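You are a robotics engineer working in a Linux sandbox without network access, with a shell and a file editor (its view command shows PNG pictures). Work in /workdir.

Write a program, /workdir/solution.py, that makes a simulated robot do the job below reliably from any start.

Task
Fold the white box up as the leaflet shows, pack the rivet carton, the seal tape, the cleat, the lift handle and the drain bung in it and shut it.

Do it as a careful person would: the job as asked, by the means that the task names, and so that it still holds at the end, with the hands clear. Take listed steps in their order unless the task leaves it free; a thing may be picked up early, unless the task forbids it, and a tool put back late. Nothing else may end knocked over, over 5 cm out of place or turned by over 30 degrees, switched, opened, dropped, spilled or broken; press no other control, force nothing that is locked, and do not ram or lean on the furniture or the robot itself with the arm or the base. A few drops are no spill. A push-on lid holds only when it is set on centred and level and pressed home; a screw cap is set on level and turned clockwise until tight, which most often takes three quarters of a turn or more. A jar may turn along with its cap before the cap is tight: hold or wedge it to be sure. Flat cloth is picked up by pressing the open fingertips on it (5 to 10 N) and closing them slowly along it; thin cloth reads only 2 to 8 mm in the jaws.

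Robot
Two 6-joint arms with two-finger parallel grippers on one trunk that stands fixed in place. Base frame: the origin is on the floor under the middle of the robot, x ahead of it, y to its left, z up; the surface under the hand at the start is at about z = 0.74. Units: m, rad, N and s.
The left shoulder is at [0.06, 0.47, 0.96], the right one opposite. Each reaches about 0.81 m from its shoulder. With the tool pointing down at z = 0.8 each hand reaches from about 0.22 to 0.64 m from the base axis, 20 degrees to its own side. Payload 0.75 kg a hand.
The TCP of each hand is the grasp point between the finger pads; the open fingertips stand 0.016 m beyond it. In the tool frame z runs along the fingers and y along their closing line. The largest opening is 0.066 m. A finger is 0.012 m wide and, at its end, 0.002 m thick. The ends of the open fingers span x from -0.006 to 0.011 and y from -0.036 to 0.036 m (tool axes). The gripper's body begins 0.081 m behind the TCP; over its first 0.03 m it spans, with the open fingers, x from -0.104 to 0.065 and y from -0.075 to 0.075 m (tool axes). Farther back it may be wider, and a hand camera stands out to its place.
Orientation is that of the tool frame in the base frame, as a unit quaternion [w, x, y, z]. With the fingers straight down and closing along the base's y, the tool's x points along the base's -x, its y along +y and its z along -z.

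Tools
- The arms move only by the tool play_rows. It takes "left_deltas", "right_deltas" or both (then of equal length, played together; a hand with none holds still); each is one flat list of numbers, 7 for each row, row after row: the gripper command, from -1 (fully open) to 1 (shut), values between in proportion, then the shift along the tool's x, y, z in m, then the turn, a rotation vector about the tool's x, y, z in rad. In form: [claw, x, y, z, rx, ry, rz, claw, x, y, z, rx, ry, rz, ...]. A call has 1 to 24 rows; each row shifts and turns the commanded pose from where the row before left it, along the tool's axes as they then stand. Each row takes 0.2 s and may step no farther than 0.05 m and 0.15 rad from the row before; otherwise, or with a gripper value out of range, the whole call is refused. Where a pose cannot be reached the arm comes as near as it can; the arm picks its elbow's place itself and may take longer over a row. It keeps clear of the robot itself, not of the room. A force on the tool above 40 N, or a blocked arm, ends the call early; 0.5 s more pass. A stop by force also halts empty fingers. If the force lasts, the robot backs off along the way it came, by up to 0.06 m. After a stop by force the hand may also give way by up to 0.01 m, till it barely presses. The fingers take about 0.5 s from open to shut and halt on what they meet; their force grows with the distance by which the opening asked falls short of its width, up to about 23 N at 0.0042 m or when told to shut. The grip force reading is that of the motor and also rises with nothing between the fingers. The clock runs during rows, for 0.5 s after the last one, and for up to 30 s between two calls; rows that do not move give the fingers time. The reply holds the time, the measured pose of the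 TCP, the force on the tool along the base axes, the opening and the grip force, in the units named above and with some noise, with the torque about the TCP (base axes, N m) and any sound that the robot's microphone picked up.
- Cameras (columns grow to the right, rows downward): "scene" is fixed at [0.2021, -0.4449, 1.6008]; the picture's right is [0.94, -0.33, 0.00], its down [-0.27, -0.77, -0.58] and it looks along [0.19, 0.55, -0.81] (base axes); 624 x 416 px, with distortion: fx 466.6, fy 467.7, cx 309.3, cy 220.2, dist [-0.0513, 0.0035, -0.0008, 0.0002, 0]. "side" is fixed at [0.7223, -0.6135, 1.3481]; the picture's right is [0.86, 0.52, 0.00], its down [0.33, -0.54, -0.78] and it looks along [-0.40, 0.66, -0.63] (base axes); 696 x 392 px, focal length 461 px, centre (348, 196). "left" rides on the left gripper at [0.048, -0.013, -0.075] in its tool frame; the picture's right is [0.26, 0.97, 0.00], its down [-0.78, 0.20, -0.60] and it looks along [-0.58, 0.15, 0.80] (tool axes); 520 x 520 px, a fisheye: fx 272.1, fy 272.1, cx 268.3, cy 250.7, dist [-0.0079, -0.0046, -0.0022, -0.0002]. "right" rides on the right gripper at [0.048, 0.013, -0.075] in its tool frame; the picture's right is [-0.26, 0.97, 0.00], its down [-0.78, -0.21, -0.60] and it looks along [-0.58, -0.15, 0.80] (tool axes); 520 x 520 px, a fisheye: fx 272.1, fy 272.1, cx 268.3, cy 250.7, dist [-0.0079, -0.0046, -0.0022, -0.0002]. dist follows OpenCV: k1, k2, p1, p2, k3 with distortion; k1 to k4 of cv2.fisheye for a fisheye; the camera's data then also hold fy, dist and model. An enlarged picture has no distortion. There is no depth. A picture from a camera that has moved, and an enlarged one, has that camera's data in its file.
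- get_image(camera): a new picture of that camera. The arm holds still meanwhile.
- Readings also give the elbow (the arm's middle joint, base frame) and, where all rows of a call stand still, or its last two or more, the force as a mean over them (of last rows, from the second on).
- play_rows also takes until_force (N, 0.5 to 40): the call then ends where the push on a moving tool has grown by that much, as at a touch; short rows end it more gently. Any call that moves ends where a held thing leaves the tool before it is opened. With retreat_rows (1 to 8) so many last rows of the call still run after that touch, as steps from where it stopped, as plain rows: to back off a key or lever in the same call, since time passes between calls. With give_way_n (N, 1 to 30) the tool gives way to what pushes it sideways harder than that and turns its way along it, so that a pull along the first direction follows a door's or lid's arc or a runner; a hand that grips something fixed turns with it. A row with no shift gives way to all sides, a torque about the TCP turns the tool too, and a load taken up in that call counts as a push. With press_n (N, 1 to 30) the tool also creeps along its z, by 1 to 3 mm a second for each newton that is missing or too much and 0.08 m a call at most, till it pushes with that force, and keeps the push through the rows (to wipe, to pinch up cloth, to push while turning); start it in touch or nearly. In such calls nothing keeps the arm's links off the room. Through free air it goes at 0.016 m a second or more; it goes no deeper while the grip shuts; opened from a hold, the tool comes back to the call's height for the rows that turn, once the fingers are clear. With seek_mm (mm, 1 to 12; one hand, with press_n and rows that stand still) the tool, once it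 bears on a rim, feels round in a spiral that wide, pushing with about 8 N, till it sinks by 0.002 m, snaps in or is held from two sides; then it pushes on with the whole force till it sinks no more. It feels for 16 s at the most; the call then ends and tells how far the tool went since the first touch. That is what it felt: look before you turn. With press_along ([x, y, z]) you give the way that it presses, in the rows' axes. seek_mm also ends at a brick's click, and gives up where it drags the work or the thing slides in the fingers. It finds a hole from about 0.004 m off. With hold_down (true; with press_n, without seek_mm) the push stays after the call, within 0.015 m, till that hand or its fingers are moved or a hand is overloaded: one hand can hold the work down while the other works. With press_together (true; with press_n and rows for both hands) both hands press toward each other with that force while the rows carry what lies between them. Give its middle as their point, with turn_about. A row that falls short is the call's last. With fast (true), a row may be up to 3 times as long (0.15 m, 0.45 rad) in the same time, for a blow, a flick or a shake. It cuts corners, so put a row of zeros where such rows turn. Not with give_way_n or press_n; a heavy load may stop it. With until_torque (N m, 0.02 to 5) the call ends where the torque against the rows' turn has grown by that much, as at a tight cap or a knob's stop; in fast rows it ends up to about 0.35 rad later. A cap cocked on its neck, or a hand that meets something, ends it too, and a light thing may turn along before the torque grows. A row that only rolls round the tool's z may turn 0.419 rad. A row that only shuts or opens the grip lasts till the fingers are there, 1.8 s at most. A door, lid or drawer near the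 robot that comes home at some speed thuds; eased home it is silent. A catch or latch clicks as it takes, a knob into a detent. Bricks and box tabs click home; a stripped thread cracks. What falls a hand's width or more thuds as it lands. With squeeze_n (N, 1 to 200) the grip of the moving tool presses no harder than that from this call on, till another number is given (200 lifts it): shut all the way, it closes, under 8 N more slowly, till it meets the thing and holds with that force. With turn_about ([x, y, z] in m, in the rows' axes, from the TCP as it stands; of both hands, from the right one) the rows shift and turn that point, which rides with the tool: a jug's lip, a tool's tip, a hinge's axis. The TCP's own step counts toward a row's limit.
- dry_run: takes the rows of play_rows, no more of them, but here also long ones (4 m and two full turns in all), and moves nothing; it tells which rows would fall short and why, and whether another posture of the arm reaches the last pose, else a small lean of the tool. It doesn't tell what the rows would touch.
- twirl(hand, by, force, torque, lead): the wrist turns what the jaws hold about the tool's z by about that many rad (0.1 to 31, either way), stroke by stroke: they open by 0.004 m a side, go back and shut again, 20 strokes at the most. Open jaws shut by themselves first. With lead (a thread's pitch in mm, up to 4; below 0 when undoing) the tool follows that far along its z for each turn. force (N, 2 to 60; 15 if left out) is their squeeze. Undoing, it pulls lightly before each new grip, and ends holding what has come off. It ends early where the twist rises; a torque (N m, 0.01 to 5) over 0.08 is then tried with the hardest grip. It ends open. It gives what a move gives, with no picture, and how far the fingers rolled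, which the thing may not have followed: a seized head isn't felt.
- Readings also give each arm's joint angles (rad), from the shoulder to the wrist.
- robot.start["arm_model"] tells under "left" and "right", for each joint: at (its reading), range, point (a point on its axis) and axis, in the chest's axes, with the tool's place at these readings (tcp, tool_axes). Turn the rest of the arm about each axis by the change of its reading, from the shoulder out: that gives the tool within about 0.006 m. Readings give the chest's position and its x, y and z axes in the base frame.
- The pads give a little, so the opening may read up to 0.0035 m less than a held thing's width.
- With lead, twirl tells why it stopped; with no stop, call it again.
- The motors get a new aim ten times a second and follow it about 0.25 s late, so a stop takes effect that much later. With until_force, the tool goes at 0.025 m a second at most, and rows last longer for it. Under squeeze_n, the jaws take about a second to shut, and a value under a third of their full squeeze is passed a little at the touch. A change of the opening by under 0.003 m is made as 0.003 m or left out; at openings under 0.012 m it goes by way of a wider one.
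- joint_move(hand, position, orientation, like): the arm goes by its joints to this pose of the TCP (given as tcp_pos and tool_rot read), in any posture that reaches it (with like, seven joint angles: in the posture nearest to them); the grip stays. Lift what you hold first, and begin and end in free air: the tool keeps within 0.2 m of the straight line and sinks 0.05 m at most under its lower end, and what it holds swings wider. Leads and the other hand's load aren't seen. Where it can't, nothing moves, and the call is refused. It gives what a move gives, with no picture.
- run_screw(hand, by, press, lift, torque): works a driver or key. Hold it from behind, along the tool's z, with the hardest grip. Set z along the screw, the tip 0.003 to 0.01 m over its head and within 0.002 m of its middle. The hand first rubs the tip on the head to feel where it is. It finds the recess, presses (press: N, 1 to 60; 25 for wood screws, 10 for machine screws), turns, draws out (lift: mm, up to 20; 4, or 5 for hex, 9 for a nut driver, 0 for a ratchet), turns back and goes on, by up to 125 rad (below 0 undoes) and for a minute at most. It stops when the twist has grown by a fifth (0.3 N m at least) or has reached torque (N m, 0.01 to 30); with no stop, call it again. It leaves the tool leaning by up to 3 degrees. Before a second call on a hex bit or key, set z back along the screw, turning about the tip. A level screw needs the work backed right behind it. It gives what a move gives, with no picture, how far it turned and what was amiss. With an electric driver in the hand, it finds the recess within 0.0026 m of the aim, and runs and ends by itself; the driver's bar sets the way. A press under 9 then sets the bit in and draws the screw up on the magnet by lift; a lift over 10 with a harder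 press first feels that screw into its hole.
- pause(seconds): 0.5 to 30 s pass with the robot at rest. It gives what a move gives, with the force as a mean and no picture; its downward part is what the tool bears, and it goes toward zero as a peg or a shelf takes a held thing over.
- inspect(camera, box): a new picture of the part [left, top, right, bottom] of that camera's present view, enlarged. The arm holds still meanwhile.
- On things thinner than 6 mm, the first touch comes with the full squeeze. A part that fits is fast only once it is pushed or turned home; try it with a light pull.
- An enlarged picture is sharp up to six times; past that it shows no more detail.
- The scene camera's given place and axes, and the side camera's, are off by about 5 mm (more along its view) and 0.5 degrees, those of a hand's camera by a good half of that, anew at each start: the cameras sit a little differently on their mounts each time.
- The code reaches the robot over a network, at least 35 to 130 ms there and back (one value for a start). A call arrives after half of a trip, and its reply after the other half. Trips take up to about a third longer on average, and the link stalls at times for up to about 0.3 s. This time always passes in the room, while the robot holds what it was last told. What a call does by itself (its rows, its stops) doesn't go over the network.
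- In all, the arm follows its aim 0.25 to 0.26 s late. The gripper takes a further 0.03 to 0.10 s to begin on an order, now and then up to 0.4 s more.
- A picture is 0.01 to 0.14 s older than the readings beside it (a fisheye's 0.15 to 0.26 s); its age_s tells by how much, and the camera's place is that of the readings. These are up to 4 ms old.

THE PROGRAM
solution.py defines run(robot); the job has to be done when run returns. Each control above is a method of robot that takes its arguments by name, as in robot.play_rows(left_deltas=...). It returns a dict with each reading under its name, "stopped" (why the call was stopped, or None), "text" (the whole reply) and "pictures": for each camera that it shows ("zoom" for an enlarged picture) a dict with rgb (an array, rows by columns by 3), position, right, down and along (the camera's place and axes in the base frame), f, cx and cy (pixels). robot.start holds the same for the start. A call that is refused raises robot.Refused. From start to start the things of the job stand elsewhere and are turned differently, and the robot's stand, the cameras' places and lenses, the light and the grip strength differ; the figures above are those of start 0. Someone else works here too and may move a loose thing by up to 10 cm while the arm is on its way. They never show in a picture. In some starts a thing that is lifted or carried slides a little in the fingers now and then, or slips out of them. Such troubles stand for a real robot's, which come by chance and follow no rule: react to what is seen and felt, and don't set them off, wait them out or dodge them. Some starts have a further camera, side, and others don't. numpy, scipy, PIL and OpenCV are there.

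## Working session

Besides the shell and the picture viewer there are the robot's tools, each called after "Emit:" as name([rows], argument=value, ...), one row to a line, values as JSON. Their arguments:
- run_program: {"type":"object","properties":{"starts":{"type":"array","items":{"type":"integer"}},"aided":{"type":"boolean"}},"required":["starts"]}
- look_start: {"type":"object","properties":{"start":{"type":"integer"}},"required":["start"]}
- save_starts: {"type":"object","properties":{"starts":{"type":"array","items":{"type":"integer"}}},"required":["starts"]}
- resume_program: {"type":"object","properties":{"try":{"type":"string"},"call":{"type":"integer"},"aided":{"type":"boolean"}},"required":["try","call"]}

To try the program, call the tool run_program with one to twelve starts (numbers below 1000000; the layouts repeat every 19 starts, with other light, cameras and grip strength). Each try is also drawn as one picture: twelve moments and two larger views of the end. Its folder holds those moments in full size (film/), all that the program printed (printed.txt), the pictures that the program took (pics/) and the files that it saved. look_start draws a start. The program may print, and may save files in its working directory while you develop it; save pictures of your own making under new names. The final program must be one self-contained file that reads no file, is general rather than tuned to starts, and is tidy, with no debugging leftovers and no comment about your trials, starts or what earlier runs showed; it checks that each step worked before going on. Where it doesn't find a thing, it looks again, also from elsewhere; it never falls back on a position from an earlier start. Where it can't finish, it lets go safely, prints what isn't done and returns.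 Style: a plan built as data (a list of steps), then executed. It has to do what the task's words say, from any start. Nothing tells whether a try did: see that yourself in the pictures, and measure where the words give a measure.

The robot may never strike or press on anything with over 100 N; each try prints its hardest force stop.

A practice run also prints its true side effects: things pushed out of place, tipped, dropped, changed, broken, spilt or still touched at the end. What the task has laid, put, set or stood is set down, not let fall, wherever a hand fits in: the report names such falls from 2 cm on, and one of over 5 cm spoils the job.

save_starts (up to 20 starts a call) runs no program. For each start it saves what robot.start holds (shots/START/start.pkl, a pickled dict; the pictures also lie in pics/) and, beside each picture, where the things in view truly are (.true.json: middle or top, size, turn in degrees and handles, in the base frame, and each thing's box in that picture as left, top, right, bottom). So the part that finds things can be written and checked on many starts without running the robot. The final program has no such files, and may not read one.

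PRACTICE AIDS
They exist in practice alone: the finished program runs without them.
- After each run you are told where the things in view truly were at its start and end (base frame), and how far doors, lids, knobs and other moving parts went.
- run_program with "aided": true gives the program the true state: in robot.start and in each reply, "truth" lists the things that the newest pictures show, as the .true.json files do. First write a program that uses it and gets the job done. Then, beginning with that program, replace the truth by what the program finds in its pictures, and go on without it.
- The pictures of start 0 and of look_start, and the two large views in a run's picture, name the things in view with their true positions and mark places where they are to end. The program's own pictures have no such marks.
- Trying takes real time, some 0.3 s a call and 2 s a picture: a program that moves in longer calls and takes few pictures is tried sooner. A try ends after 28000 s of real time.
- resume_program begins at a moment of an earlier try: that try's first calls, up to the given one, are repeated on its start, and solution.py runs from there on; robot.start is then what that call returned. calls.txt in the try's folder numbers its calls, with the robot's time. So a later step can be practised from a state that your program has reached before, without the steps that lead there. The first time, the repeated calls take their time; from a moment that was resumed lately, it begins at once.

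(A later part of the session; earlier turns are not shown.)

Emit:
run_program(starts=[2,28,49,70,90,112,132], aided=true)

```text
start 2: the program ran to its end; ended at 983 s after 566 calls; force stops 0; side effects: none; picture: runs/079_start2/film.png
truly, at the start (base frame, m): white box middle [0.385, 0.121, 0.741], turned -11.0 degrees; rivet carton middle [0.479, -0.115, 0.75], turned 160.0 degrees; white box inside top [0.386, 0.123, 0.743], turned -11.0 degrees; seal tape middle [0.472, -0.257, 0.749], turned -120.0 degrees; cleat middle [0.576, -0.063, 0.749], turned 158.0 degrees; lift handle middle [0.625, -0.219, 0.75], turned -1.0 degrees; drain bung middle [0.357, -0.17, 0.75], turned 26.0 degrees; voltmeter middle [0.455, -0.345, 0.754], turned -86.0 degrees; cube relay middle [0.53, -0.355, 0.758], turned -85.0 degrees; lamp rocker middle [0.37, -0.33, 0.759], turned -87.0 degrees; power outlet barrel middle [0.455, -0.42, 0.76], turned -90.0 degrees; lamp rocker middle [0.37, -0.386, 0.759], turned -94.0 degrees; cube relay middle [0.53, -0.421, 0.758], turned -93.0 degrees; lamp rocker middle [0.37, -0.442, 0.759], turned -88.0 degrees; main switch grip middle [0.455, -0.488, 0.756], turned -96.0 degrees; white box left side middle [0.261, 0.145, 0.741], turned to 0.0 degrees (shut 90.0, open 0.0)
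truly, at the end (base frame, m): white box middle [0.357, 0.076, 0.741], turned -11.0 degrees; rivet carton middle [0.388, 0.073, 0.753], turned -101.0 degrees; white box inside top [0.357, 0.078, 0.743], turned -11.0 degrees; seal tape middle [0.334, 0.061, 0.752], turned -96.0 degrees; cleat middle [0.292, 0.082, 0.752], turned -102.0 degrees; lift handle middle [0.424, 0.067, 0.753], turned 79.0 degrees; drain bung middle [0.341, 0.116, 0.753], turned 80.0 degrees; lamp rocker middle [0.37, -0.386, 0.759], turned -94.0 degrees; lamp rocker middle [0.37, -0.442, 0.759], turned -88.0 degrees; lamp rocker middle [0.37, -0.33, 0.759], turned -87.0 degrees; horn rocker middle [0.37, -0.498, 0.759], turned -92.0 degrees; power outlet barrel middle [0.455, -0.42, 0.76], turned -90.0 degrees; voltmeter middle [0.455, -0.345, 0.754], turned -86.0 degrees; main switch grip middle [0.455, -0.488, 0.756], turned -96.0 degrees; cube relay middle [0.53, -0.421, 0.758], turned -93.0 degrees; cube relay middle [0.53, -0.355, 0.758], turned -85.0 degrees
truly, parts that move: white box left side turns from 90 (shut) to 0 (open) degrees: 0 at the start, 0 to 146.8 on the way, 88.8 at the end; white box left lid wing turns from 90 (shut) to 0 (open) degrees: 0 at the start, 0 to 163.8 on the way, 93.5 at the end; white box lid flap turns from 90 (shut) to 0 (open) degrees: 0 at the start, -11.8 to 117.2 on the way, 84.9 at the end; white box back wall turns from 90 (shut) to 0 (open) degrees: -0 at the start, -1.1 to 90.5 on the way, 87.8 at the end; white box lid turns from 90 (shut) to 0 (open) degrees: 0 at the start, -6 to 94.9 on the way, 94.9 at the end; white box left back ear turns from 90 (shut) to 0 (open) degrees: 0 at the start, -24.2 to 154.4 on the way, 85.9 at the end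; white box right back ear turns from 90 (shut) to 0 (open) degrees: 0 at the start, -18.2 to 154.2 on the way, 90.1 at the end; white box right lid wing turns from 90 (shut) to 0 (open) degrees: 0 at the start, 0 to 166.7 on the way, 94.9 at the end

start 28: the program ran to its end; ended at 1036 s after 603 calls; force stops 0; side effects: none; picture: runs/079_start28/film.png
truly, at the start (base frame, m): white box middle [0.275, 0.279, 0.741], turned -27.0 degrees; rivet carton middle [0.364, -0.12, 0.75], turned 20.0 degrees; white box inside top [0.276, 0.28, 0.743], turned -27.0 degrees; seal tape middle [0.525, -0.033, 0.749], turned 166.0 degrees; cleat middle [0.623, 0.074, 0.749], turned -3.0 degrees; lift handle middle [0.476, 0.068, 0.75], turned 15.0 degrees; drain bung middle [0.353, 0.027, 0.75], turned 4.0 degrees; lamp rocker middle [0.32, -0.18, 0.759], turned -87.0 degrees; white box right front ear middle [0.342, 0.13, 0.741], turned to -0.0 degrees (shut 90.0, open 0.0); voltmeter middle [0.405, -0.195, 0.754], turned -86.0 degrees; lamp rocker middle [0.32, -0.236, 0.759], turned -94.0 degrees; leaflet middle [0.635, 0.401, 0.873], turned -97.0 degrees; white box inner wall middle [0.205, 0.139, 0.741], turned to -0.0 degrees (shut 90.0, open 0.0); white box right lid wing middle [0.469, 0.405, 0.741], turned to 0.0 degrees (shut 90.0, open 0.0); white box right back ear middle [0.433, 0.312, 0.741], turned to 0.0 degrees (shut 90.0, open 0.0); white box wall top middle [0.217, 0.163, 0.741], turned to -0.0 degrees (shut 90.0, open 0.0)
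truly, at the end (base frame, m): white box middle [0.349, 0.183, 0.741], turned 17.0 degrees; rivet carton middle [0.379, 0.197, 0.753], turned -73.0 degrees; white box inside top [0.348, 0.185, 0.743], turned 17.0 degrees; seal tape middle [0.339, 0.153, 0.752], turned -141.0 degrees; cleat middle [0.289, 0.163, 0.752], turned 106.0 degrees; lift handle middle [0.415, 0.206, 0.753], turned 107.0 degrees; drain bung middle [0.319, 0.211, 0.753], turned 106.0 degrees; white box lid flap middle [0.322, 0.269, 0.93], turned to 66.1 degrees (shut 90.0, open 0.0); white box lid middle [0.317, 0.287, 0.85], turned to 40.8 degrees (shut 90.0, open 0.0); white box left lid wing middle [0.231, 0.241, 0.853], turned to 95.1 degrees (shut 90.0, open 0.0); white box right lid wing middle [0.414, 0.298, 0.853], turned to 92.7 degrees (shut 90.0, open 0.0); horn rocker middle [0.32, -0.348, 0.759], turned -92.0 degrees; lamp rocker middle [0.32, -0.292, 0.759], turned -88.0 degrees; main switch grip middle [0.405, -0.338, 0.756], turned -96.0 degrees; lamp rocker middle [0.32, -0.236, 0.759], turned -94.0 degrees; power outlet barrel middle [0.405, -0.27, 0.76], turned -90.0 degrees
truly, parts that move: white box right front ear turns from 90 (shut) to 0 (open) degrees: -0 at the start, -29.2 to 150.5 on the way, 89.6 at the end; white box inner wall turns from 90 (shut) to 0 (open) degrees: -0 at the start, -0 to 109.6 on the way, 89.1 at the end; white box right lid wing turns from 90 (shut) to 0 (open) degrees: 0 at the start, 0 to 163.7 on the way, 92.7 at the end; white box right back ear turns from 90 (shut) to 0 (open) degrees: 0 at the start, -29.6 to 153 on the way, 86.7 at the end; white box wall top turns from 90 (shut) to 0 (open) degrees: -0 at the start, -0.1 to 97.3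 on the way, 90 at the end; white box left back ear turns from 90 (shut) to 0 (open) degrees: 0 at the start, -32.5 to 155 on the way, 86.6 at the end; white box back wall turns from 90 (shut) to 0 (open) degrees: -0 at the start, -1 to 90.7 on the way, 49.2 at the end; white box left lid wing turns from 90 (shut) to 0 (open) degrees: 0 at the start, 0 to 166.8 on the way, 95.1 at the end

start 49: the program ran to its end; ended at 919 s after 524 calls; force stops 0; side effects: none; picture: runs/079_start49/film.png
truly, at the start (base frame, m): white box middle [0.436, 0.242, 0.741], turned 36.0 degrees; rivet carton middle [0.559, 0.044, 0.75], turned -89.0 degrees; white box inside top [0.435, 0.244, 0.743], turned 36.0 degrees; seal tape middle [0.622, -0.07, 0.749], turned -14.0 degrees; cleat middle [0.489, -0.026, 0.749], turned 74.0 degrees; lift handle middle [0.269, 0.052, 0.75], turned -88.0 degrees; drain bung middle [0.295, -0.041, 0.75], turned -7.0 degrees; white box right back ear middle [0.478, 0.398, 0.741], turned to 0.0 degrees (shut 90.0, open 0.0); white box right side middle [0.538, 0.317, 0.741], turned to 0.0 degrees (shut 90.0, open 0.0); white box back wall middle [0.376, 0.324, 0.741], turned to -0.0 degrees (shut 90.0, open 0.0); white box right lid wing middle [0.411, 0.472, 0.741], turned to 0.0 degrees (shut 90.0, open 0.0); leaflet middle [0.721, 0.337, 0.873], turned -89.0 degrees; white box right front ear middle [0.598, 0.234, 0.741], turned to -0.0 degrees (shut 90.0, open 0.0); white box lid middle [0.319, 0.401, 0.741], turned to 0.0 degrees (shut 90.0, open 0.0); white box front wall middle [0.496, 0.161, 0.741], turned to -0.0 degrees (shut 90.0, open 0.0); white box wall top middle [0.512, 0.138, 0.741], turned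 to -0.0 degrees (shut 90.0, open 0.0)
truly, at the end (base frame, m): white box middle [0.389, 0.064, 0.741], turned -14.0 degrees; rivet carton middle [0.42, 0.063, 0.753], turned -104.0 degrees; white box inside top [0.39, 0.066, 0.743], turned -14.0 degrees; seal tape middle [0.622, -0.07, 0.749], turned -14.0 degrees; cleat middle [0.479, -0.08, 0.749], turned 103.0 degrees; lift handle middle [0.255, 0.034, 0.75], turned -63.0 degrees; drain bung middle [0.295, -0.041, 0.75], turned -7.0 degrees; white box right side middle [0.488, 0.041, 0.766], turned to 89.9 degrees (shut 90.0, open 0.0); white box right front ear middle [0.442, -0.024, 0.766], turned to 89.6 degrees (shut 90.0, open 0.0); cube relay middle [0.53, -0.255, 0.758], turned -85.0 degrees; voltmeter middle [0.455, -0.245, 0.754], turned -86.0 degrees; white box right back ear middle [0.479, 0.12, 0.766], turned to 85.8 degrees (shut 90.0, open 0.0); white box front wall middle [0.371, -0.01, 0.766], turned to 89.5 degrees (shut 90.0, open 0.0); white box inner wall middle [0.373, -0.003, 0.768], turned to 98.6 degrees (shut 90.0, open 0.0); white box wall top middle [0.372, -0.007, 0.791], turned to 80.5 degrees (shut 90.0, open 0.0); lamp rocker middle [0.37, -0.23, 0.759], turned -87.0 degrees
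truly, parts that move: white box right back ear turns from 90 (shut) to 0 (open) degrees: 0 at the start, -17.5 to 152.7 on the way, 85.8 at the end; white box right side turns from 90 (shut) to 0 (open) degrees: 0 at the start, 0 to 144.1 on the way, 89.9 at the end; white box back wall turns from 90 (shut) to 0 (open) degrees: -0 at the start, -1 to 38.2 on the way, 37.3 at the end; white box right lid wing turns from 90 (shut) to 0 (open) degrees: 0 at the start, -0.7 to 163.4 on the way, 93.4 at the end; white box right front ear turns from 90 (shut) to 0 (open) degrees: -0 at the start, -17.3 to 152.2 on the way, 89.6 at the end; white box lid turns from 90 (shut) to 0 (open) degrees: 0 at the start, -5 to 13 on the way, -0.5 at the end; white box front wall turns from 90 (shut) to 0 (open) degrees: -0 at the start, -2.7 to 91.1 on the way, 89.5 at the end; white box wall top turns from 90 (shut) to 0 (open) degrees: -0 at the start, -0.1 to 97.3 on the way, 80.5 at the end

start 70: the program ran to its end; ended at 1092 s after 611 calls; force stops 0; side effects: none; picture: runs/079_start70/film.png
truly, at the start (base frame, m): white box middle [0.35, 0.149, 0.741], turned -11.0 degrees; rivet carton middle [0.335, -0.312, 0.75], turned -141.0 degrees; white box inside top [0.35, 0.15, 0.743], turned -11.0 degrees; seal tape middle [0.479, -0.23, 0.749], turned 99.0 degrees; cleat middle [0.541, -0.03, 0.749], turned -68.0 degrees; lift handle middle [0.427, -0.1, 0.75], turned 81.0 degrees; drain bung middle [0.326, -0.186, 0.75], turned -30.0 degrees; lamp rocker middle [0.32, -0.38, 0.759], turned -87.0 degrees; white box front wall middle [0.331, 0.049, 0.741], turned to -0.0 degrees (shut 90.0, open 0.0); voltmeter middle [0.405, -0.395,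 0.754], turned -86.0 degrees; white box wall top middle [0.326, 0.022, 0.741], turned to -0.0 degrees (shut 90.0, open 0.0); white box inner wall middle [0.321, -0.005, 0.741], turned to -0.0 degrees (shut 90.0, open 0.0); cube relay middle [0.48, -0.405, 0.758], turned -85.0 degrees; lamp rocker middle [0.32, -0.436, 0.759], turned -94.0 degrees; white box right front ear middle [0.454, 0.025, 0.741], turned to -0.0 degrees (shut 90.0, open 0.0); white box right side middle [0.474, 0.125, 0.741], turned to 0.0 degrees (shut 90.0, open 0.0)
truly, at the end (base frame, m): white box middle [0.332, 0.062, 0.741], turned 3.0 degrees; rivet carton middle [0.362, 0.067, 0.753], turned 95.0 degrees; white box inside top [0.332, 0.064, 0.743], turned 3.0 degrees; seal tape middle [0.315, 0.041, 0.752], turned -119.0 degrees; cleat middle [0.268, 0.056, 0.752], turned -82.0 degrees; lift handle middle [0.398, 0.066, 0.753], turned 92.0 degrees; drain bung middle [0.307, 0.094, 0.753], turned 94.0 degrees; lamp rocker middle [0.32, -0.38, 0.759], turned -87.0 degrees; lamp rocker middle [0.32, -0.436, 0.759], turned -94.0 degrees; lamp rocker middle [0.32, -0.492, 0.759], turned -88.0 degrees; voltmeter middle [0.405, -0.395, 0.754], turned -86.0 degrees; power outlet barrel middle [0.405, -0.47, 0.76], turned -90.0 degrees; horn rocker middle [0.32, -0.548, 0.759], turned -92.0 degrees; main switch grip middle [0.405, -0.538, 0.756], turned -96.0 degrees; cube relay middle [0.48, -0.405, 0.758], turned -85.0 degrees; cube relay middle [0.48, -0.471, 0.758], turned -93.0 degrees
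truly, parts that move: white box front wall turns from 90 (shut) to 0 (open) degrees: -0 at the start, -2 to 91 on the way, 89.5 at the end; white box wall top turns from 90 (shut) to 0 (open) degrees: -0 at the start, -0.9 to 96.1 on the way, 81 at the end; white box inner wall turns from 90 (shut) to 0 (open) degrees: -0 at the start, -0.4 to 109.9 on the way, 98 at the end; white box right front ear turns from 90 (shut) to 0 (open) degrees: -0 at the start, -17.3 to 152.9 on the way, 89.6 at the end; white box right side turns from 90 (shut) to 0 (open) degrees: 0 at the start, 0 to 144.1 on the way, 89.9 at the end; white box left lid wing turns from 90 (shut) to 0 (open) degrees: 0 at the start, 0 to 166 on the way, 94.2 at the end; white box back wall turns from 90 (shut) to 0 (open) degrees: -0 at the start, -1.1 to 90.5 on the way, 87.5 at the end; white box lid turns from 90 (shut) to 0 (open) degrees: 0 at the start, -6.9 to 93.4 on the way, 93.4 at the end

start 90: the program ran to its end; ended at 1178 s after 627 calls; force stops 0; side effects: none; picture: runs/079_start90/film.png
truly, at the start (base frame, m): white box middle [0.423, 0.274, 0.741], turned -19.0 degrees; rivet carton middle [0.64, 0.089, 0.75], turned 65.0 degrees; white box inside top [0.423, 0.276, 0.743], turned -19.0 degrees; seal tape middle [0.5, 0.009, 0.749], turned 42.0 degrees; cleat middle [0.401, -0.061, 0.749], turned -170.0 degrees; lift handle middle [0.431, -0.177, 0.75], turned 175.0 degrees; drain bung middle [0.538, -0.121, 0.75], turned -26.0 degrees; lamp rocker middle [0.42, -0.23, 0.759], turned -87.0 degrees; lamp rocker middle [0.42, -0.286, 0.759], turned -94.0 degrees; voltmeter middle [0.505, -0.245, 0.754], turned -86.0 degrees; white box back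 wall middle [0.455, 0.37, 0.741], turned to -0.0 degrees (shut 90.0, open 0.0); white box left side middle [0.303, 0.315, 0.741], turned to 0.0 degrees (shut 90.0, open 0.0); white box inner wall middle [0.373, 0.126, 0.741], turned to -0.0 degrees (shut 90.0, open 0.0); white box front wall middle [0.391, 0.178, 0.741], turned to -0.0 degrees (shut 90.0, open 0.0); white box left back ear middle [0.336, 0.41, 0.741], turned to 0.0 degrees (shut 90.0, open 0.0); white box wall top middle [0.382, 0.152, 0.741], turned to -0.0 degrees (shut 90.0, open 0.0)
truly, at the end (base frame, m): white box middle [0.337, 0.126, 0.741], turned -14.0 degrees; rivet carton middle [0.365, 0.123, 0.753], turned 77.0 degrees; white box inside top [0.337, 0.127, 0.743], turned -14.0 degrees; seal tape middle [0.312, 0.107, 0.752], turned 88.0 degrees; cleat middle [0.275, 0.147, 0.752], turned 76.0 degrees; lift handle middle [0.402, 0.108, 0.753], turned -104.0 degrees; horn rocker middle [0.42, -0.398, 0.759], turned -92.0 degrees; lamp rocker middle [0.42, -0.342, 0.759], turned -88.0 degrees; lamp rocker middle [0.42, -0.286, 0.759], turned -94.0 degrees; lamp rocker middle [0.42, -0.23, 0.759], turned -87.0 degrees; main switch grip middle [0.505, -0.388, 0.756], turned -96.0 degrees; white box left back ear middle [0.282, 0.215, 0.766], turned to 89.4 degrees (shut 90.0, open 0.0); power outlet barrel middle [0.505, -0.32, 0.76], turned -90.0 degrees; white box back wall middle [0.355, 0.201, 0.766], turned to 87.5 degrees (shut 90.0, open 0.0); white box left lid wing middle [0.245, 0.153, 0.77], turned to 94.7 degrees (shut 90.0, open 0.0); voltmeter middle [0.505, -0.245, 0.754], turned -86.0 degrees
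truly, parts that move: white box back wall turns from 90 (shut) to 0 (open) degrees: -0 at the start, -1 to 90.5 on the way, 87.5 at the end; white box left side turns from 90 (shut) to 0 (open) degrees: 0 at the start, 0 to 150.4 on the way, 89.1 at the end; white box inner wall turns from 90 (shut) to 0 (open) degrees: -0 at the start, -0 to 109.8 on the way, 97.4 at the end; white box front wall turns from 90 (shut) to 0 (open) degrees: -0 at the start, -2 to 90.5 on the way, 89.5 at the end; white box left back ear turns from 90 (shut) to 0 (open) degrees: 0 at the start, -35.3 to 153.9 on the way, 89.4 at the end; white box wall top turns from 90 (shut) to 0 (open) degrees: -0 at the start, -0.1 to 97.5 on the way, 81.7 at the end; white box left lid wing turns from 90 (shut) to 0 (open) degrees: 0 at the start, 0 to 166.3 on the way, 94.7 at the end; white box lid turns from 90 (shut) to 0 (open) degrees: 0 at the start, -6.6 to 93.6 on the way, 93.6 at the end

start 112: the program ran to its end; ended at 589 s after 338 calls; force stops 0; side effects: kit box roll is still touched; kit box inner is still touched; kit box left side is still touched; picture: runs/079_start112/film.png
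truly, at the start (base frame, m): white box middle [0.331, 0.182, 0.741], turned 34.0 degrees; rivet carton middle [0.511, -0.04, 0.75], turned 90.0 degrees; white box inside top [0.33, 0.183, 0.743], turned 34.0 degrees; seal tape middle [0.504, -0.235, 0.749], turned 27.0 degrees; cleat middle [0.569, -0.125, 0.749], turned 178.0 degrees; lift handle middle [0.417, -0.062, 0.75], turned 60.0 degrees; drain bung middle [0.411, -0.205, 0.75], turned -23.0 degrees; white box front wall middle [0.387, 0.098, 0.741], turned to -0.0 degrees (shut 90.0, open 0.0); white box wall top middle [0.403, 0.074, 0.741], turned to -0.0 degrees (shut 90.0, open 0.0); white box left front ear middle [0.283, 0.026, 0.741], turned to -0.0 degrees (shut 90.0, open 0.0); white box inner wall middle [0.418, 0.052, 0.741], turned to -0.0 degrees (shut 90.0, open 0.0); white box left side middle [0.226, 0.111, 0.741], turned to 0.0 degrees (shut 90.0, open 0.0); white box back wall middle [0.275, 0.266, 0.741], turned to -0.0 degrees (shut 90.0, open 0.0); white box right front ear middle [0.493, 0.167, 0.741], turned to -0.0 degrees (shut 90.0, open 0.0); white box right side middle [0.436, 0.252, 0.741], turned to 0.0 degrees (shut 90.0, open 0.0); white box left back ear middle [0.17, 0.195, 0.741], turned to 0.0 degrees (shut 90.0, open 0.0)
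truly, at the end (base frame, m): white box middle [0.283, 0.124, 0.744], turned -2.0 degrees; rivet carton middle [0.511, -0.04, 0.75], turned 90.0 degrees; white box inside top [0.283, 0.126, 0.746], turned -2.0 degrees; seal tape middle [0.504, -0.235, 0.749], turned 27.0 degrees; cleat middle [0.569, -0.125, 0.749], turned 178.0 degrees; lift handle middle [0.417, -0.062, 0.75], turned 60.0 degrees; drain bung middle [0.411, -0.205, 0.75], turned -23.0 degrees; white box front wall middle [0.279, 0.031, 0.763], turned to 47.0 degrees (shut 90.0, open 0.0); white box inner wall middle [0.278, 0.038, 0.793], turned to 78.1 degrees (shut 90.0, open 0.0); white box wall top middle [0.278, 0.014, 0.784], turned to 41.7 degrees (shut 90.0, open 0.0); white box right front ear middle [0.352, 0.046, 0.771], turned to 86.3 degrees (shut 90.0, open 0.0); white box left front ear middle [0.206, 0.052, 0.769], turned to 85.5 degrees (shut 90.0, open 0.0); white box right side middle [0.384, 0.12, 0.771], turned to 89.2 degrees (shut 90.0, open 0.0); white box left side middle [0.18, 0.128, 0.767], turned to 87.5 degrees (shut 90.0, open 0.0); white box right back ear middle [0.36, 0.197, 0.77], turned to 85.1 degrees (shut 90.0, open 0.0); white box left back ear middle [0.21, 0.203, 0.768], turned to 85.0 degrees (shut 90.0, open 0.0)
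truly, parts that move: white box front wall turns from 90 (shut) to 0 (open) degrees: -0 at the start, -0.8 to 90.5 on the way, 47 at the end; white box wall top turns from 90 (shut) to 0 (open) degrees: -0 at the start, -0.1 to 97.2 on the way, 41.7 at the end; white box left front ear turns from 90 (shut) to 0 (open) degrees: -0 at the start, -30.4 to 154.6 on the way, 85.5 at the end; white box inner wall turns from 90 (shut) to 0 (open) degrees: -0 at the start, -0 to 122.9 on the way, 78.1 at the end; white box left side turns from 90 (shut) to 0 (open) degrees: 0 at the start, 0 to 149.3 on the way, 87.5 at the end; white box back wall turns from 90 (shut) to 0 (open) degrees: -0 at the start, -1 to 3.8 on the way, 0.1 at the end; white box right front ear turns from 90 (shut) to 0 (open) degrees: -0 at the start, -44.2 to 152 on the way, 86.3 at the end; white box right side turns from 90 (shut) to 0 (open) degrees: 0 at the start, 0 to 153.1 on the way, 89.2 at the end

start 132: the program ran to its end; ended at 1165 s after 689 calls; force stops 0; side effects: kit box lid is still touched; kit box flap is still touched; picture: runs/079_start132/film.png
truly, at the start (base frame, m): white box middle [0.362, 0.187, 0.741], turned 16.0 degrees; rivet carton middle [0.283, -0.16, 0.75], turned -20.0 degrees; white box inside top [0.362, 0.188, 0.743], turned 16.0 degrees; seal tape middle [0.555, -0.169, 0.749], turned 166.0 degrees; cleat middle [0.403, -0.036, 0.749], turned -156.0 degrees; lift handle middle [0.431, -0.117, 0.75], turned -31.0 degrees; drain bung middle [0.292, -0.063, 0.75], turned 0.0 degrees; white box left side middle [0.241, 0.151, 0.741], turned to 0.0 degrees (shut 90.0, open 0.0); white box front wall middle [0.391, 0.089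, 0.741], turned to -0.0 degrees (shut 90.0, open 0.0); white box left front ear middle [0.27, 0.053, 0.741], turned to -0.0 degrees (shut 90.0, open 0.0); white box wall top middle [0.399, 0.063, 0.741], turned to -0.0 degrees (shut 90.0, open 0.0); white box inner wall middle [0.407, 0.036, 0.741], turned to -0.0 degrees (shut 90.0, open 0.0); white box back wall middle [0.334, 0.284, 0.741], turned to -0.0 degrees (shut 90.0, open 0.0); white box left back ear middle [0.213, 0.248, 0.741], turned to 0.0 degrees (shut 90.0, open 0.0); white box right side middle [0.484, 0.222, 0.741], turned to 0.0 degrees (shut 90.0, open 0.0); white box right front ear middle [0.512, 0.124, 0.741], turned to -0.0 degrees (shut 90.0, open 0.0)
truly, at the end (base frame, m): white box middle [0.351, 0.137, 0.741], turned 2.0 degrees; rivet carton middle [0.382, 0.136, 0.753], turned -89.0 degrees; white box inside top [0.35, 0.138, 0.743], turned 2.0 degrees; seal tape middle [0.329, 0.11, 0.752], turned -167.0 degrees; cleat middle [0.288, 0.133, 0.752], turned -88.0 degrees; lift handle middle [0.422, 0.138, 0.753], turned 91.0 degrees; drain bung middle [0.328, 0.174, 0.753], turned 27.0 degrees; white box lid flap middle [0.352, 0.07, 0.812], turned to 89.8 degrees (shut 90.0, open 0.0); white box wall top middle [0.353, 0.063, 0.79], turned to 94.9 degrees (shut 90.0, open 0.0); white box lid middle [0.35, 0.144, 0.811], turned to 72.9 degrees (shut 90.0, open 0.0); white box front wall middle [0.353, 0.06, 0.766], turned to 89.4 degrees (shut 90.0, open 0.0); white box inner wall middle [0.352, 0.067, 0.766], turned to 84.3 degrees (shut 90.0, open 0.0); white box right front ear middle [0.425, 0.065, 0.766], turned to 89.6 degrees (shut 90.0, open 0.0); white box left front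 ear middle [0.28, 0.061, 0.766], turned to 89.6 degrees (shut 90.0, open 0.0); white box right lid wing middle [0.446, 0.139, 0.794], turned to 94.1 degrees (shut 90.0, open 0.0); white box left lid wing middle [0.255, 0.133, 0.794], turned to 93.7 degrees (shut 90.0, open 0.0)
truly, parts that move: white box left side turns from 90 (shut) to 0 (open) degrees: 0 at the start, 0 to 149.5 on the way, 89.7 at the end; white box front wall turns from 90 (shut) to 0 (open) degrees: -0 at the start, -2.4 to 90.5 on the way, 89.4 at the end; white box left front ear turns from 90 (shut) to 0 (open) degrees: -0 at the start, -31.5 to 154.2 on the way, 89.6 at the end; white box wall top turns from 90 (shut) to 0 (open) degrees: -0 at the start, -0.1 to 97.3 on the way, 94.9 at the end; white box inner wall turns from 90 (shut) to 0 (open) degrees: -0 at the start, -0 to 109.7 on the way, 84.3 at the end; white box back wall turns from 90 (shut) to 0 (open) degrees: -0 at the start, -1 to 90.6 on the way, 86.6 at the end; white box left back ear turns from 90 (shut) to 0 (open) degrees: 0 at the start, -31.9 to 154.2 on the way, 86.8 at the end; white box right side turns from 90 (shut) to 0 (open) degrees: 0 at the start, 0 to 153 on the way, 89.7 at the end
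```

```bash
cd /workdir; bash dev/t.sh 079
```

```text
# 079_start112 229 raise the front wall t=419.1
TROUBLE 259 roll the inner wall over - the double wall did not shut ['roll_front']
TROUBLE 291 roll the inner wall over - the double wall did not shut ['roll_front']
TROUBLE 332 roll the inner wall over - the double wall did not shut ['roll_front']
!! call 334 ["right hand out of reach, approached as far as the arm can: row 5 (row 5: the arm would meet the robot's body; short by 0.017 m
!! call 335 ["right hand out of reach, approached as far as the arm can: row 1 (row 1: the arm would meet the robot's body; short by 0.032 m
TROUBLE 335 roll the inner wall over - a hand could not reach ['stand_back', 'park', 'go']
?? call 337 (-20, 'right deck', 0) stand_back>let_go
!! call 337 ["right hand out of reach, approached as far as the arm can: row 1 (row 1: the arm would meet the robot's body; short by 0.027 m
TROUBLE 337 roll the inner wall over - a hand could not reach ['stand_back', 'park', 'go']
# 079_start132 518 pack the drain bung t=914.9
?? call 440 (-9, 'left deck', 0) pack>make_room>drag>take
?? call 441 (-9, 'left deck', 0) pack>make_room>drag>take
?? call 442 (-9, 'left deck', 0) pack>make_room>drag>take
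TROUBLE 540 shut the lid - the flap did not go in ['shut_box', 'shut_lid']
TROUBLE 577 shut the lid - the flap did not go in ['shut_box', 'shut_lid']
TROUBLE 614 shut the lid - the flap did not go in ['shut_box', 'shut_lid']
TROUBLE 651 shut the lid - the flap did not go in ['shut_box', 'shut_lid']
TROUBLE 688 shut the lid - the flap did not go in ['shut_box', 'shut_lid']
# 079_start2 566 take the hands away t=983.0
# 079_start28 603 take the hands away t=1035.6
?? call 302 (-11, 'left deck', 0) stand_lid>make_room>drag>take
TROUBLE 301 lift the lid off the table - no room (left deck) ['stand_lid', 'make_room', 'drag', 'take']
TROUBLE 552 shut the lid - the flap did not go in ['shut_box', 'shut_lid']
TROUBLE 588 shut the lid - the flap did not go in ['shut_box', 'shut_lid']
# 079_start49 441 pack the rivet carton t=771.8
TROUBLE 447 pack the seal tape - the fingers met something ['pack', 'shift']
TROUBLE 466 pack the seal tape - the fingers met something ['pack', 'shift']
TROUBLE 485 pack the seal tape - the fingers met something ['pack', 'shift']
TROUBLE 504 pack the seal tape - the fingers met something ['pack', 'shift']
TROUBLE 523 pack the seal tape - the fingers met something ['pack', 'shift']
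# 079_start70 611 take the hands away t=1091.6
TROUBLE 242 raise the front wall - the front wall does not stay up ['raise_front']
!! call 473 ['stopped in row 7 (right hand): the held thing left the tool; the commanded pose is now the measured one'] stopped in row 7 (ri
# 079_start90 627 take the hands away t=1177.5
?? call 437 (-7, 'left things', 0) pack>shift
?? call 438 (-14, 'left things', 0) pack>shift
```

```bash
cd /workdir && ls dev && wc -l dev/*.py solution.py && ls runs | tail -12
```

```text
all.py
base.py
body.py
body0.py
cal0.py
devtools.py
dry.py
dryall.sh
e1.py
e10.py
e11.py
e12.py
e13.py
e14.py
e15.py
e15_works.py
e16.py
e2.py
e3.py
e4.py
e5.py
e6.py
e7.py
e8.py
e9.py
ed.py
evs.py
evt.py
evw.py
fing0.py
fing1.py
flatfit.py
geo0.py
job.py
job_old.py
kin0.py
load.py
mk.py
mont.py
moves.py
o.sh
off.py
p.sh
packing.py
parts.txt
poses.py
q0.py
rect0.py
rewatch.py
rig.py
sag0.py
sag1.py
sag2.py
sag3.py
simple.py
t.sh
t_top.py
t_vis.py
things.py
tips.py
tscan.py
vision.py
vt.py
world.py
x1.py
    16 dev/all.py
   189 dev/base.py
   127 dev/body.py
    24 dev/body0.py
    27 dev/cal0.py
   116 dev/devtools.py
    35 dev/dry.py
    20 dev/e1.py
     5 dev/e10.py
    27 dev/e11.py
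    12 dev/e12.py
    12 dev/e13.py
     4 dev/e14.py
    25 dev/e15.py
    25 dev/e15_works.py
    12 dev/e16.py
    20 dev/e2.py
    13 dev/e3.py
    16 dev/e4.py
    22 dev/e5.py
    16 dev/e6.py
    36 dev/e7.py
    30 dev/e8.py
    20 dev/e9.py
    26 dev/ed.py
    21 dev/evs.py
    20 dev/evt.py
    28 dev/evw.py
    16 dev/fing0.py
    46 dev/fing1.py
    57 dev/flatfit.py
    13 dev/geo0.py
   632 dev/job.py
   311 dev/job_old.py
    18 dev/kin0.py
    14 dev/load.py
     6 dev/mk.py
    14 dev/mont.py
   250 dev/moves.py
    17 dev/off.py
    51 dev/packing.py
    11 dev/poses.py
    10 dev/q0.py
    21 dev/rect0.py
     9 dev/rewatch.py
   225 dev/rig.py
    12 dev/sag0.py
    32 dev/sag1.py
    16 dev/sag2.py
    13 dev/sag3.py
    35 dev/simple.py
    18 dev/t_top.py
    23 dev/t_vis.py
   132 dev/things.py
     8 dev/tips.py
     8 dev/tscan.py
   462 dev/vision.py
    39 dev/vt.py
    18 dev/world.py
    21 dev/x1.py
  2202 solution.py
  5704 total
076_start23
076_start44
076_start65
077_start107
078_start107
079_start112
079_start132
079_start2
079_start28
079_start49
079_start70
079_start90
```

```bash
cd /workdir && sed -n '/def raise_front/,/def stand_lid/p' dev/job.py && sed -n '/def wall_roll/,/def wall_pinch/p' dev/moves.py
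```

```text
    def raise_front(self):
        """Lift the box by a side, get a finger under the front wall, press the floor down and push the wall up."""
        rig = self.rig
        if self.box["front"] < 40:
            self.make_room(lambda box: [{"left": side_grip(box, 1), "right": wall_lift(box, 25, 64, -17)},
                                        {"left": floor_pin(box), "right": [wall_lift(box, a) for a in (25, 60, 100)]}])
            side = side_grip(self.box, 1)
            self.park("right")
            self.go("left", backed(side, 0.05, 0.034))
            self.take("left", side, 0.034)
            self.go("right", wall_lift(self.box, 25, 64, -17))
            rig.move(left=side.but(UP * 0.06))
            rig.move(right=[wall_lift(self.box, 25, 30, -17), wall_lift(self.box, 25)])
            rig.move(left=side.but(UP * 0.02))
            self.let_go("left", 0.03, 0.05)
            self.press(left=floor_pin(self.box))
            self.box = self.box.copy({"front": 16, "top": 8, "inner": 6})
            self.watch("left", shift=0.03, loose={"front": (0, 40)})
            require(self.box["front"] > 8, "the finger is not under the front wall")
            rig.move(speed=0.06, rest=18, right=[wall_lift(self.box, a) for a in range(30, 101, 10)])
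            rig.move(right=[wall_lift(self.box, a) for a in range(90, 20, -15)] + [wall_lift(self.box, 25, 50, 15)])
            self.box = self.box.copy({"front": 52, "top": 0, "inner": 0})
            self.lift("left", by=0.08)
            self.watch("left", loose={"front": (0, 90)})
        require(self.box["front"] > 38, "the front wall does not stay up")

    def roll_front(self):
        """Lead the inner wall over the top, pinch the double wall shut and ease off, so that the tabs find their slots."""
        rig = self.rig
        if self.box["front"] < 80:
            self.make_room(lambda box: [{"left": floor_pin(box), "right": roll_path(box)[:1] + roll_path(box)[1::5]},
                                        {"right": [wall_pinch(box, 5, 15, 30), wall_pinch(box, -12, 35, 36)]}])
            self.press(left=floor_pin(self.box))
            self.go("right", roll_path(self.box)[0])
            self.watch("left")
            rig.move(speed=0.05, right=roll_path(self.box))
            self.box = self.box.copy({"front": 52, "top": 56, "inner": 36})
            show("rolled", "right"), peek(0, -60, 0.13)
            self.lift("left", by=0.1)
            self.park("left")
            rig.move(right=[wall_pinch(self.box, 5, 15, 32).but(-0.003 * UP), wall_pinch(self.box, -12, 35, 36)])
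            rig.settle("right", 0.002)
            show("tilted", "right"), peek(0, -60, 0.13)
            rig.move(rest=5, right=wall_pinch(self.box, -12, 35, 0))
            show("shut", "right"), peek(0, -60, 0.13)
            require(rig.gap("right") < 0.013, "the double wall did not shut")
            rig.move(rest=2, right=wall_pinch(self.box, -5, 35, 0).but(push=-8 * UP))
            for squeeze in (12, 8, 5, 3):
                rig.move(rest=6, squeeze=squeeze, right=rig.goal["right"])
            self.box = self.box.copy({"front": 90, "top": 81, "inner": 99})
            self.let_go("right", 0.04, 0.09)
            self.watch("right", shift=0.02, loose={"front": (30, 95)})
        require(self.box["front"] > 80, "the front wall sprang back")

    def lock_front(self):
        """Press the wall's top till both tabs have clicked."""
        self.roll_front()
        self.park("right")
        for u, force in ((0, 9), (-55, 14), (50, 14), (0, 24)):
            if self.rig.clicks < 2:
                self.press(**self.rig.roomiest({"left": ridge_press(self.box, u, tilt, force)} for tilt in (4, 12, 20)))
                show("ridge", "left"), peek(0, -60, 0.13)
        require(self.rig.clicks >= 2, "the tabs did not click")
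        self.box.lock()
        self.park("left")

    def stand_lid(self):
def wall_roll(box, angle):
    """The far finger leads the inner wall over the top, through angle in all; the near one stays outside the wall."""
    up, v = polar(6.9, min(angle, 90)) + polar(37, angle) + polar(1.5 + 2.5 * (angle < 60), angle - 90)
    tilt = np.interp(angle, [100, 160], [25, 17])
    gap = min(max(v + np.interp(angle, [90, 180], [18, 8]), 30 * (angle < 90)) / np.cos(np.radians(tilt)), 65)
    push = -UP * np.interp(angle, [40, 90, 150], [0, 5, 8])
    return at(box, (0, -76.5 + v, 50.6 + up), lean(tilt, 90), 180, gap, push, finger=90)


def grip(box, name, u, v, heading, camera, gap=0, above=0):
    """The jaws across a panel's faces; place (mm) and the fingers' heading are those on the flat blank."""
    t = box.frames()[0][INDEX[name]]
    r = aim(level(heading), x=level(heading + 90 * camera))
    return Goal(t[:3, :3] @ [u, v, above] / 1000 + t[:3, 3], t[:3, :3] @ r, gap / 1000)


def ear_name(s, end):
    return SIDES[s] + (" back ear" if end > 0 else " front ear")


def ear_turn(box, s, end, angles):
    name = ear_name(s, end)
    return [grip(box.copy({SIDES[s]: 88, name: a}), name, 127 * s, 114 * end, 90 + 90 * s, -end) for a in angles]


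def front_pins(box):
    """Ways for the right hand to hold the blank down by its flat front."""
    return [pin(box, -10, -100, 38, 80, 16), pin(box, -50, -165, 38, 85, 14), pin(box, 70, -165, 32, 80, 14, 0, 90)]


def side_hands(box, s):
    """Where the hands go while a side is pushed over."""
    return {"left": [side_push(box, s, 19, 10), side_push(box, s, 150)], "right": front_pins(box)[0]}


def wall_pinch(box, tilt, aside, gap):
```

```bash
cd /workdir && cat dev/p.sh dev/t.sh; for r in 079_start132 079_start28 079_start112 079_start2; do echo == $r; grep -n -E "rolled|tilted|shut |ridge|click|PEEK|peek" runs/$r/printed.txt | cut -c1-220 | head -24; done
```

```text
# p.sh DIR [from-call] : compact log
awk -v f=${2:-0} '{n=0; for(i=1;i<=NF&&!n;i++) if($i ~ /^[0-9]+$/) n=$i; if($1=="place"||$1=="plan") n=last; last=n; if(n>=f) print}' $(ls -d runs/$1* | head -1)/out.txt | sed -E 's/^ *//; s/ +/ /g; s/\[ /[/g; s/== snap/==/; s/\[.stopped in row ([0-9]+) \((l|r)[a-z]* hand\): the held thing left.*/LEFT \2\1/; s/ t=[0-9.]+$//; s/\(the readings.*//' | cut -c1-${W:-170}
# t.sh RUNPREFIX : troubles only
for d in runs/$1*; do echo "# ${d#runs/} $(grep '== snap' $d/out.txt | tail -2 | head -1 | cut -c9-)"; grep -E "TROUBLE|Error|File|\?\?|!!" $d/out.txt | grep -v "click\|(left hand): the held thing left" | grep -vE "\(-[0-6], " | sed -E 's/^ *//; s/ +/ /g; s/\(the readings.*//' | cut -c1-${W:-140}; done
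== 079_start132
== 079_start28
== 079_start112
== 079_start2
```

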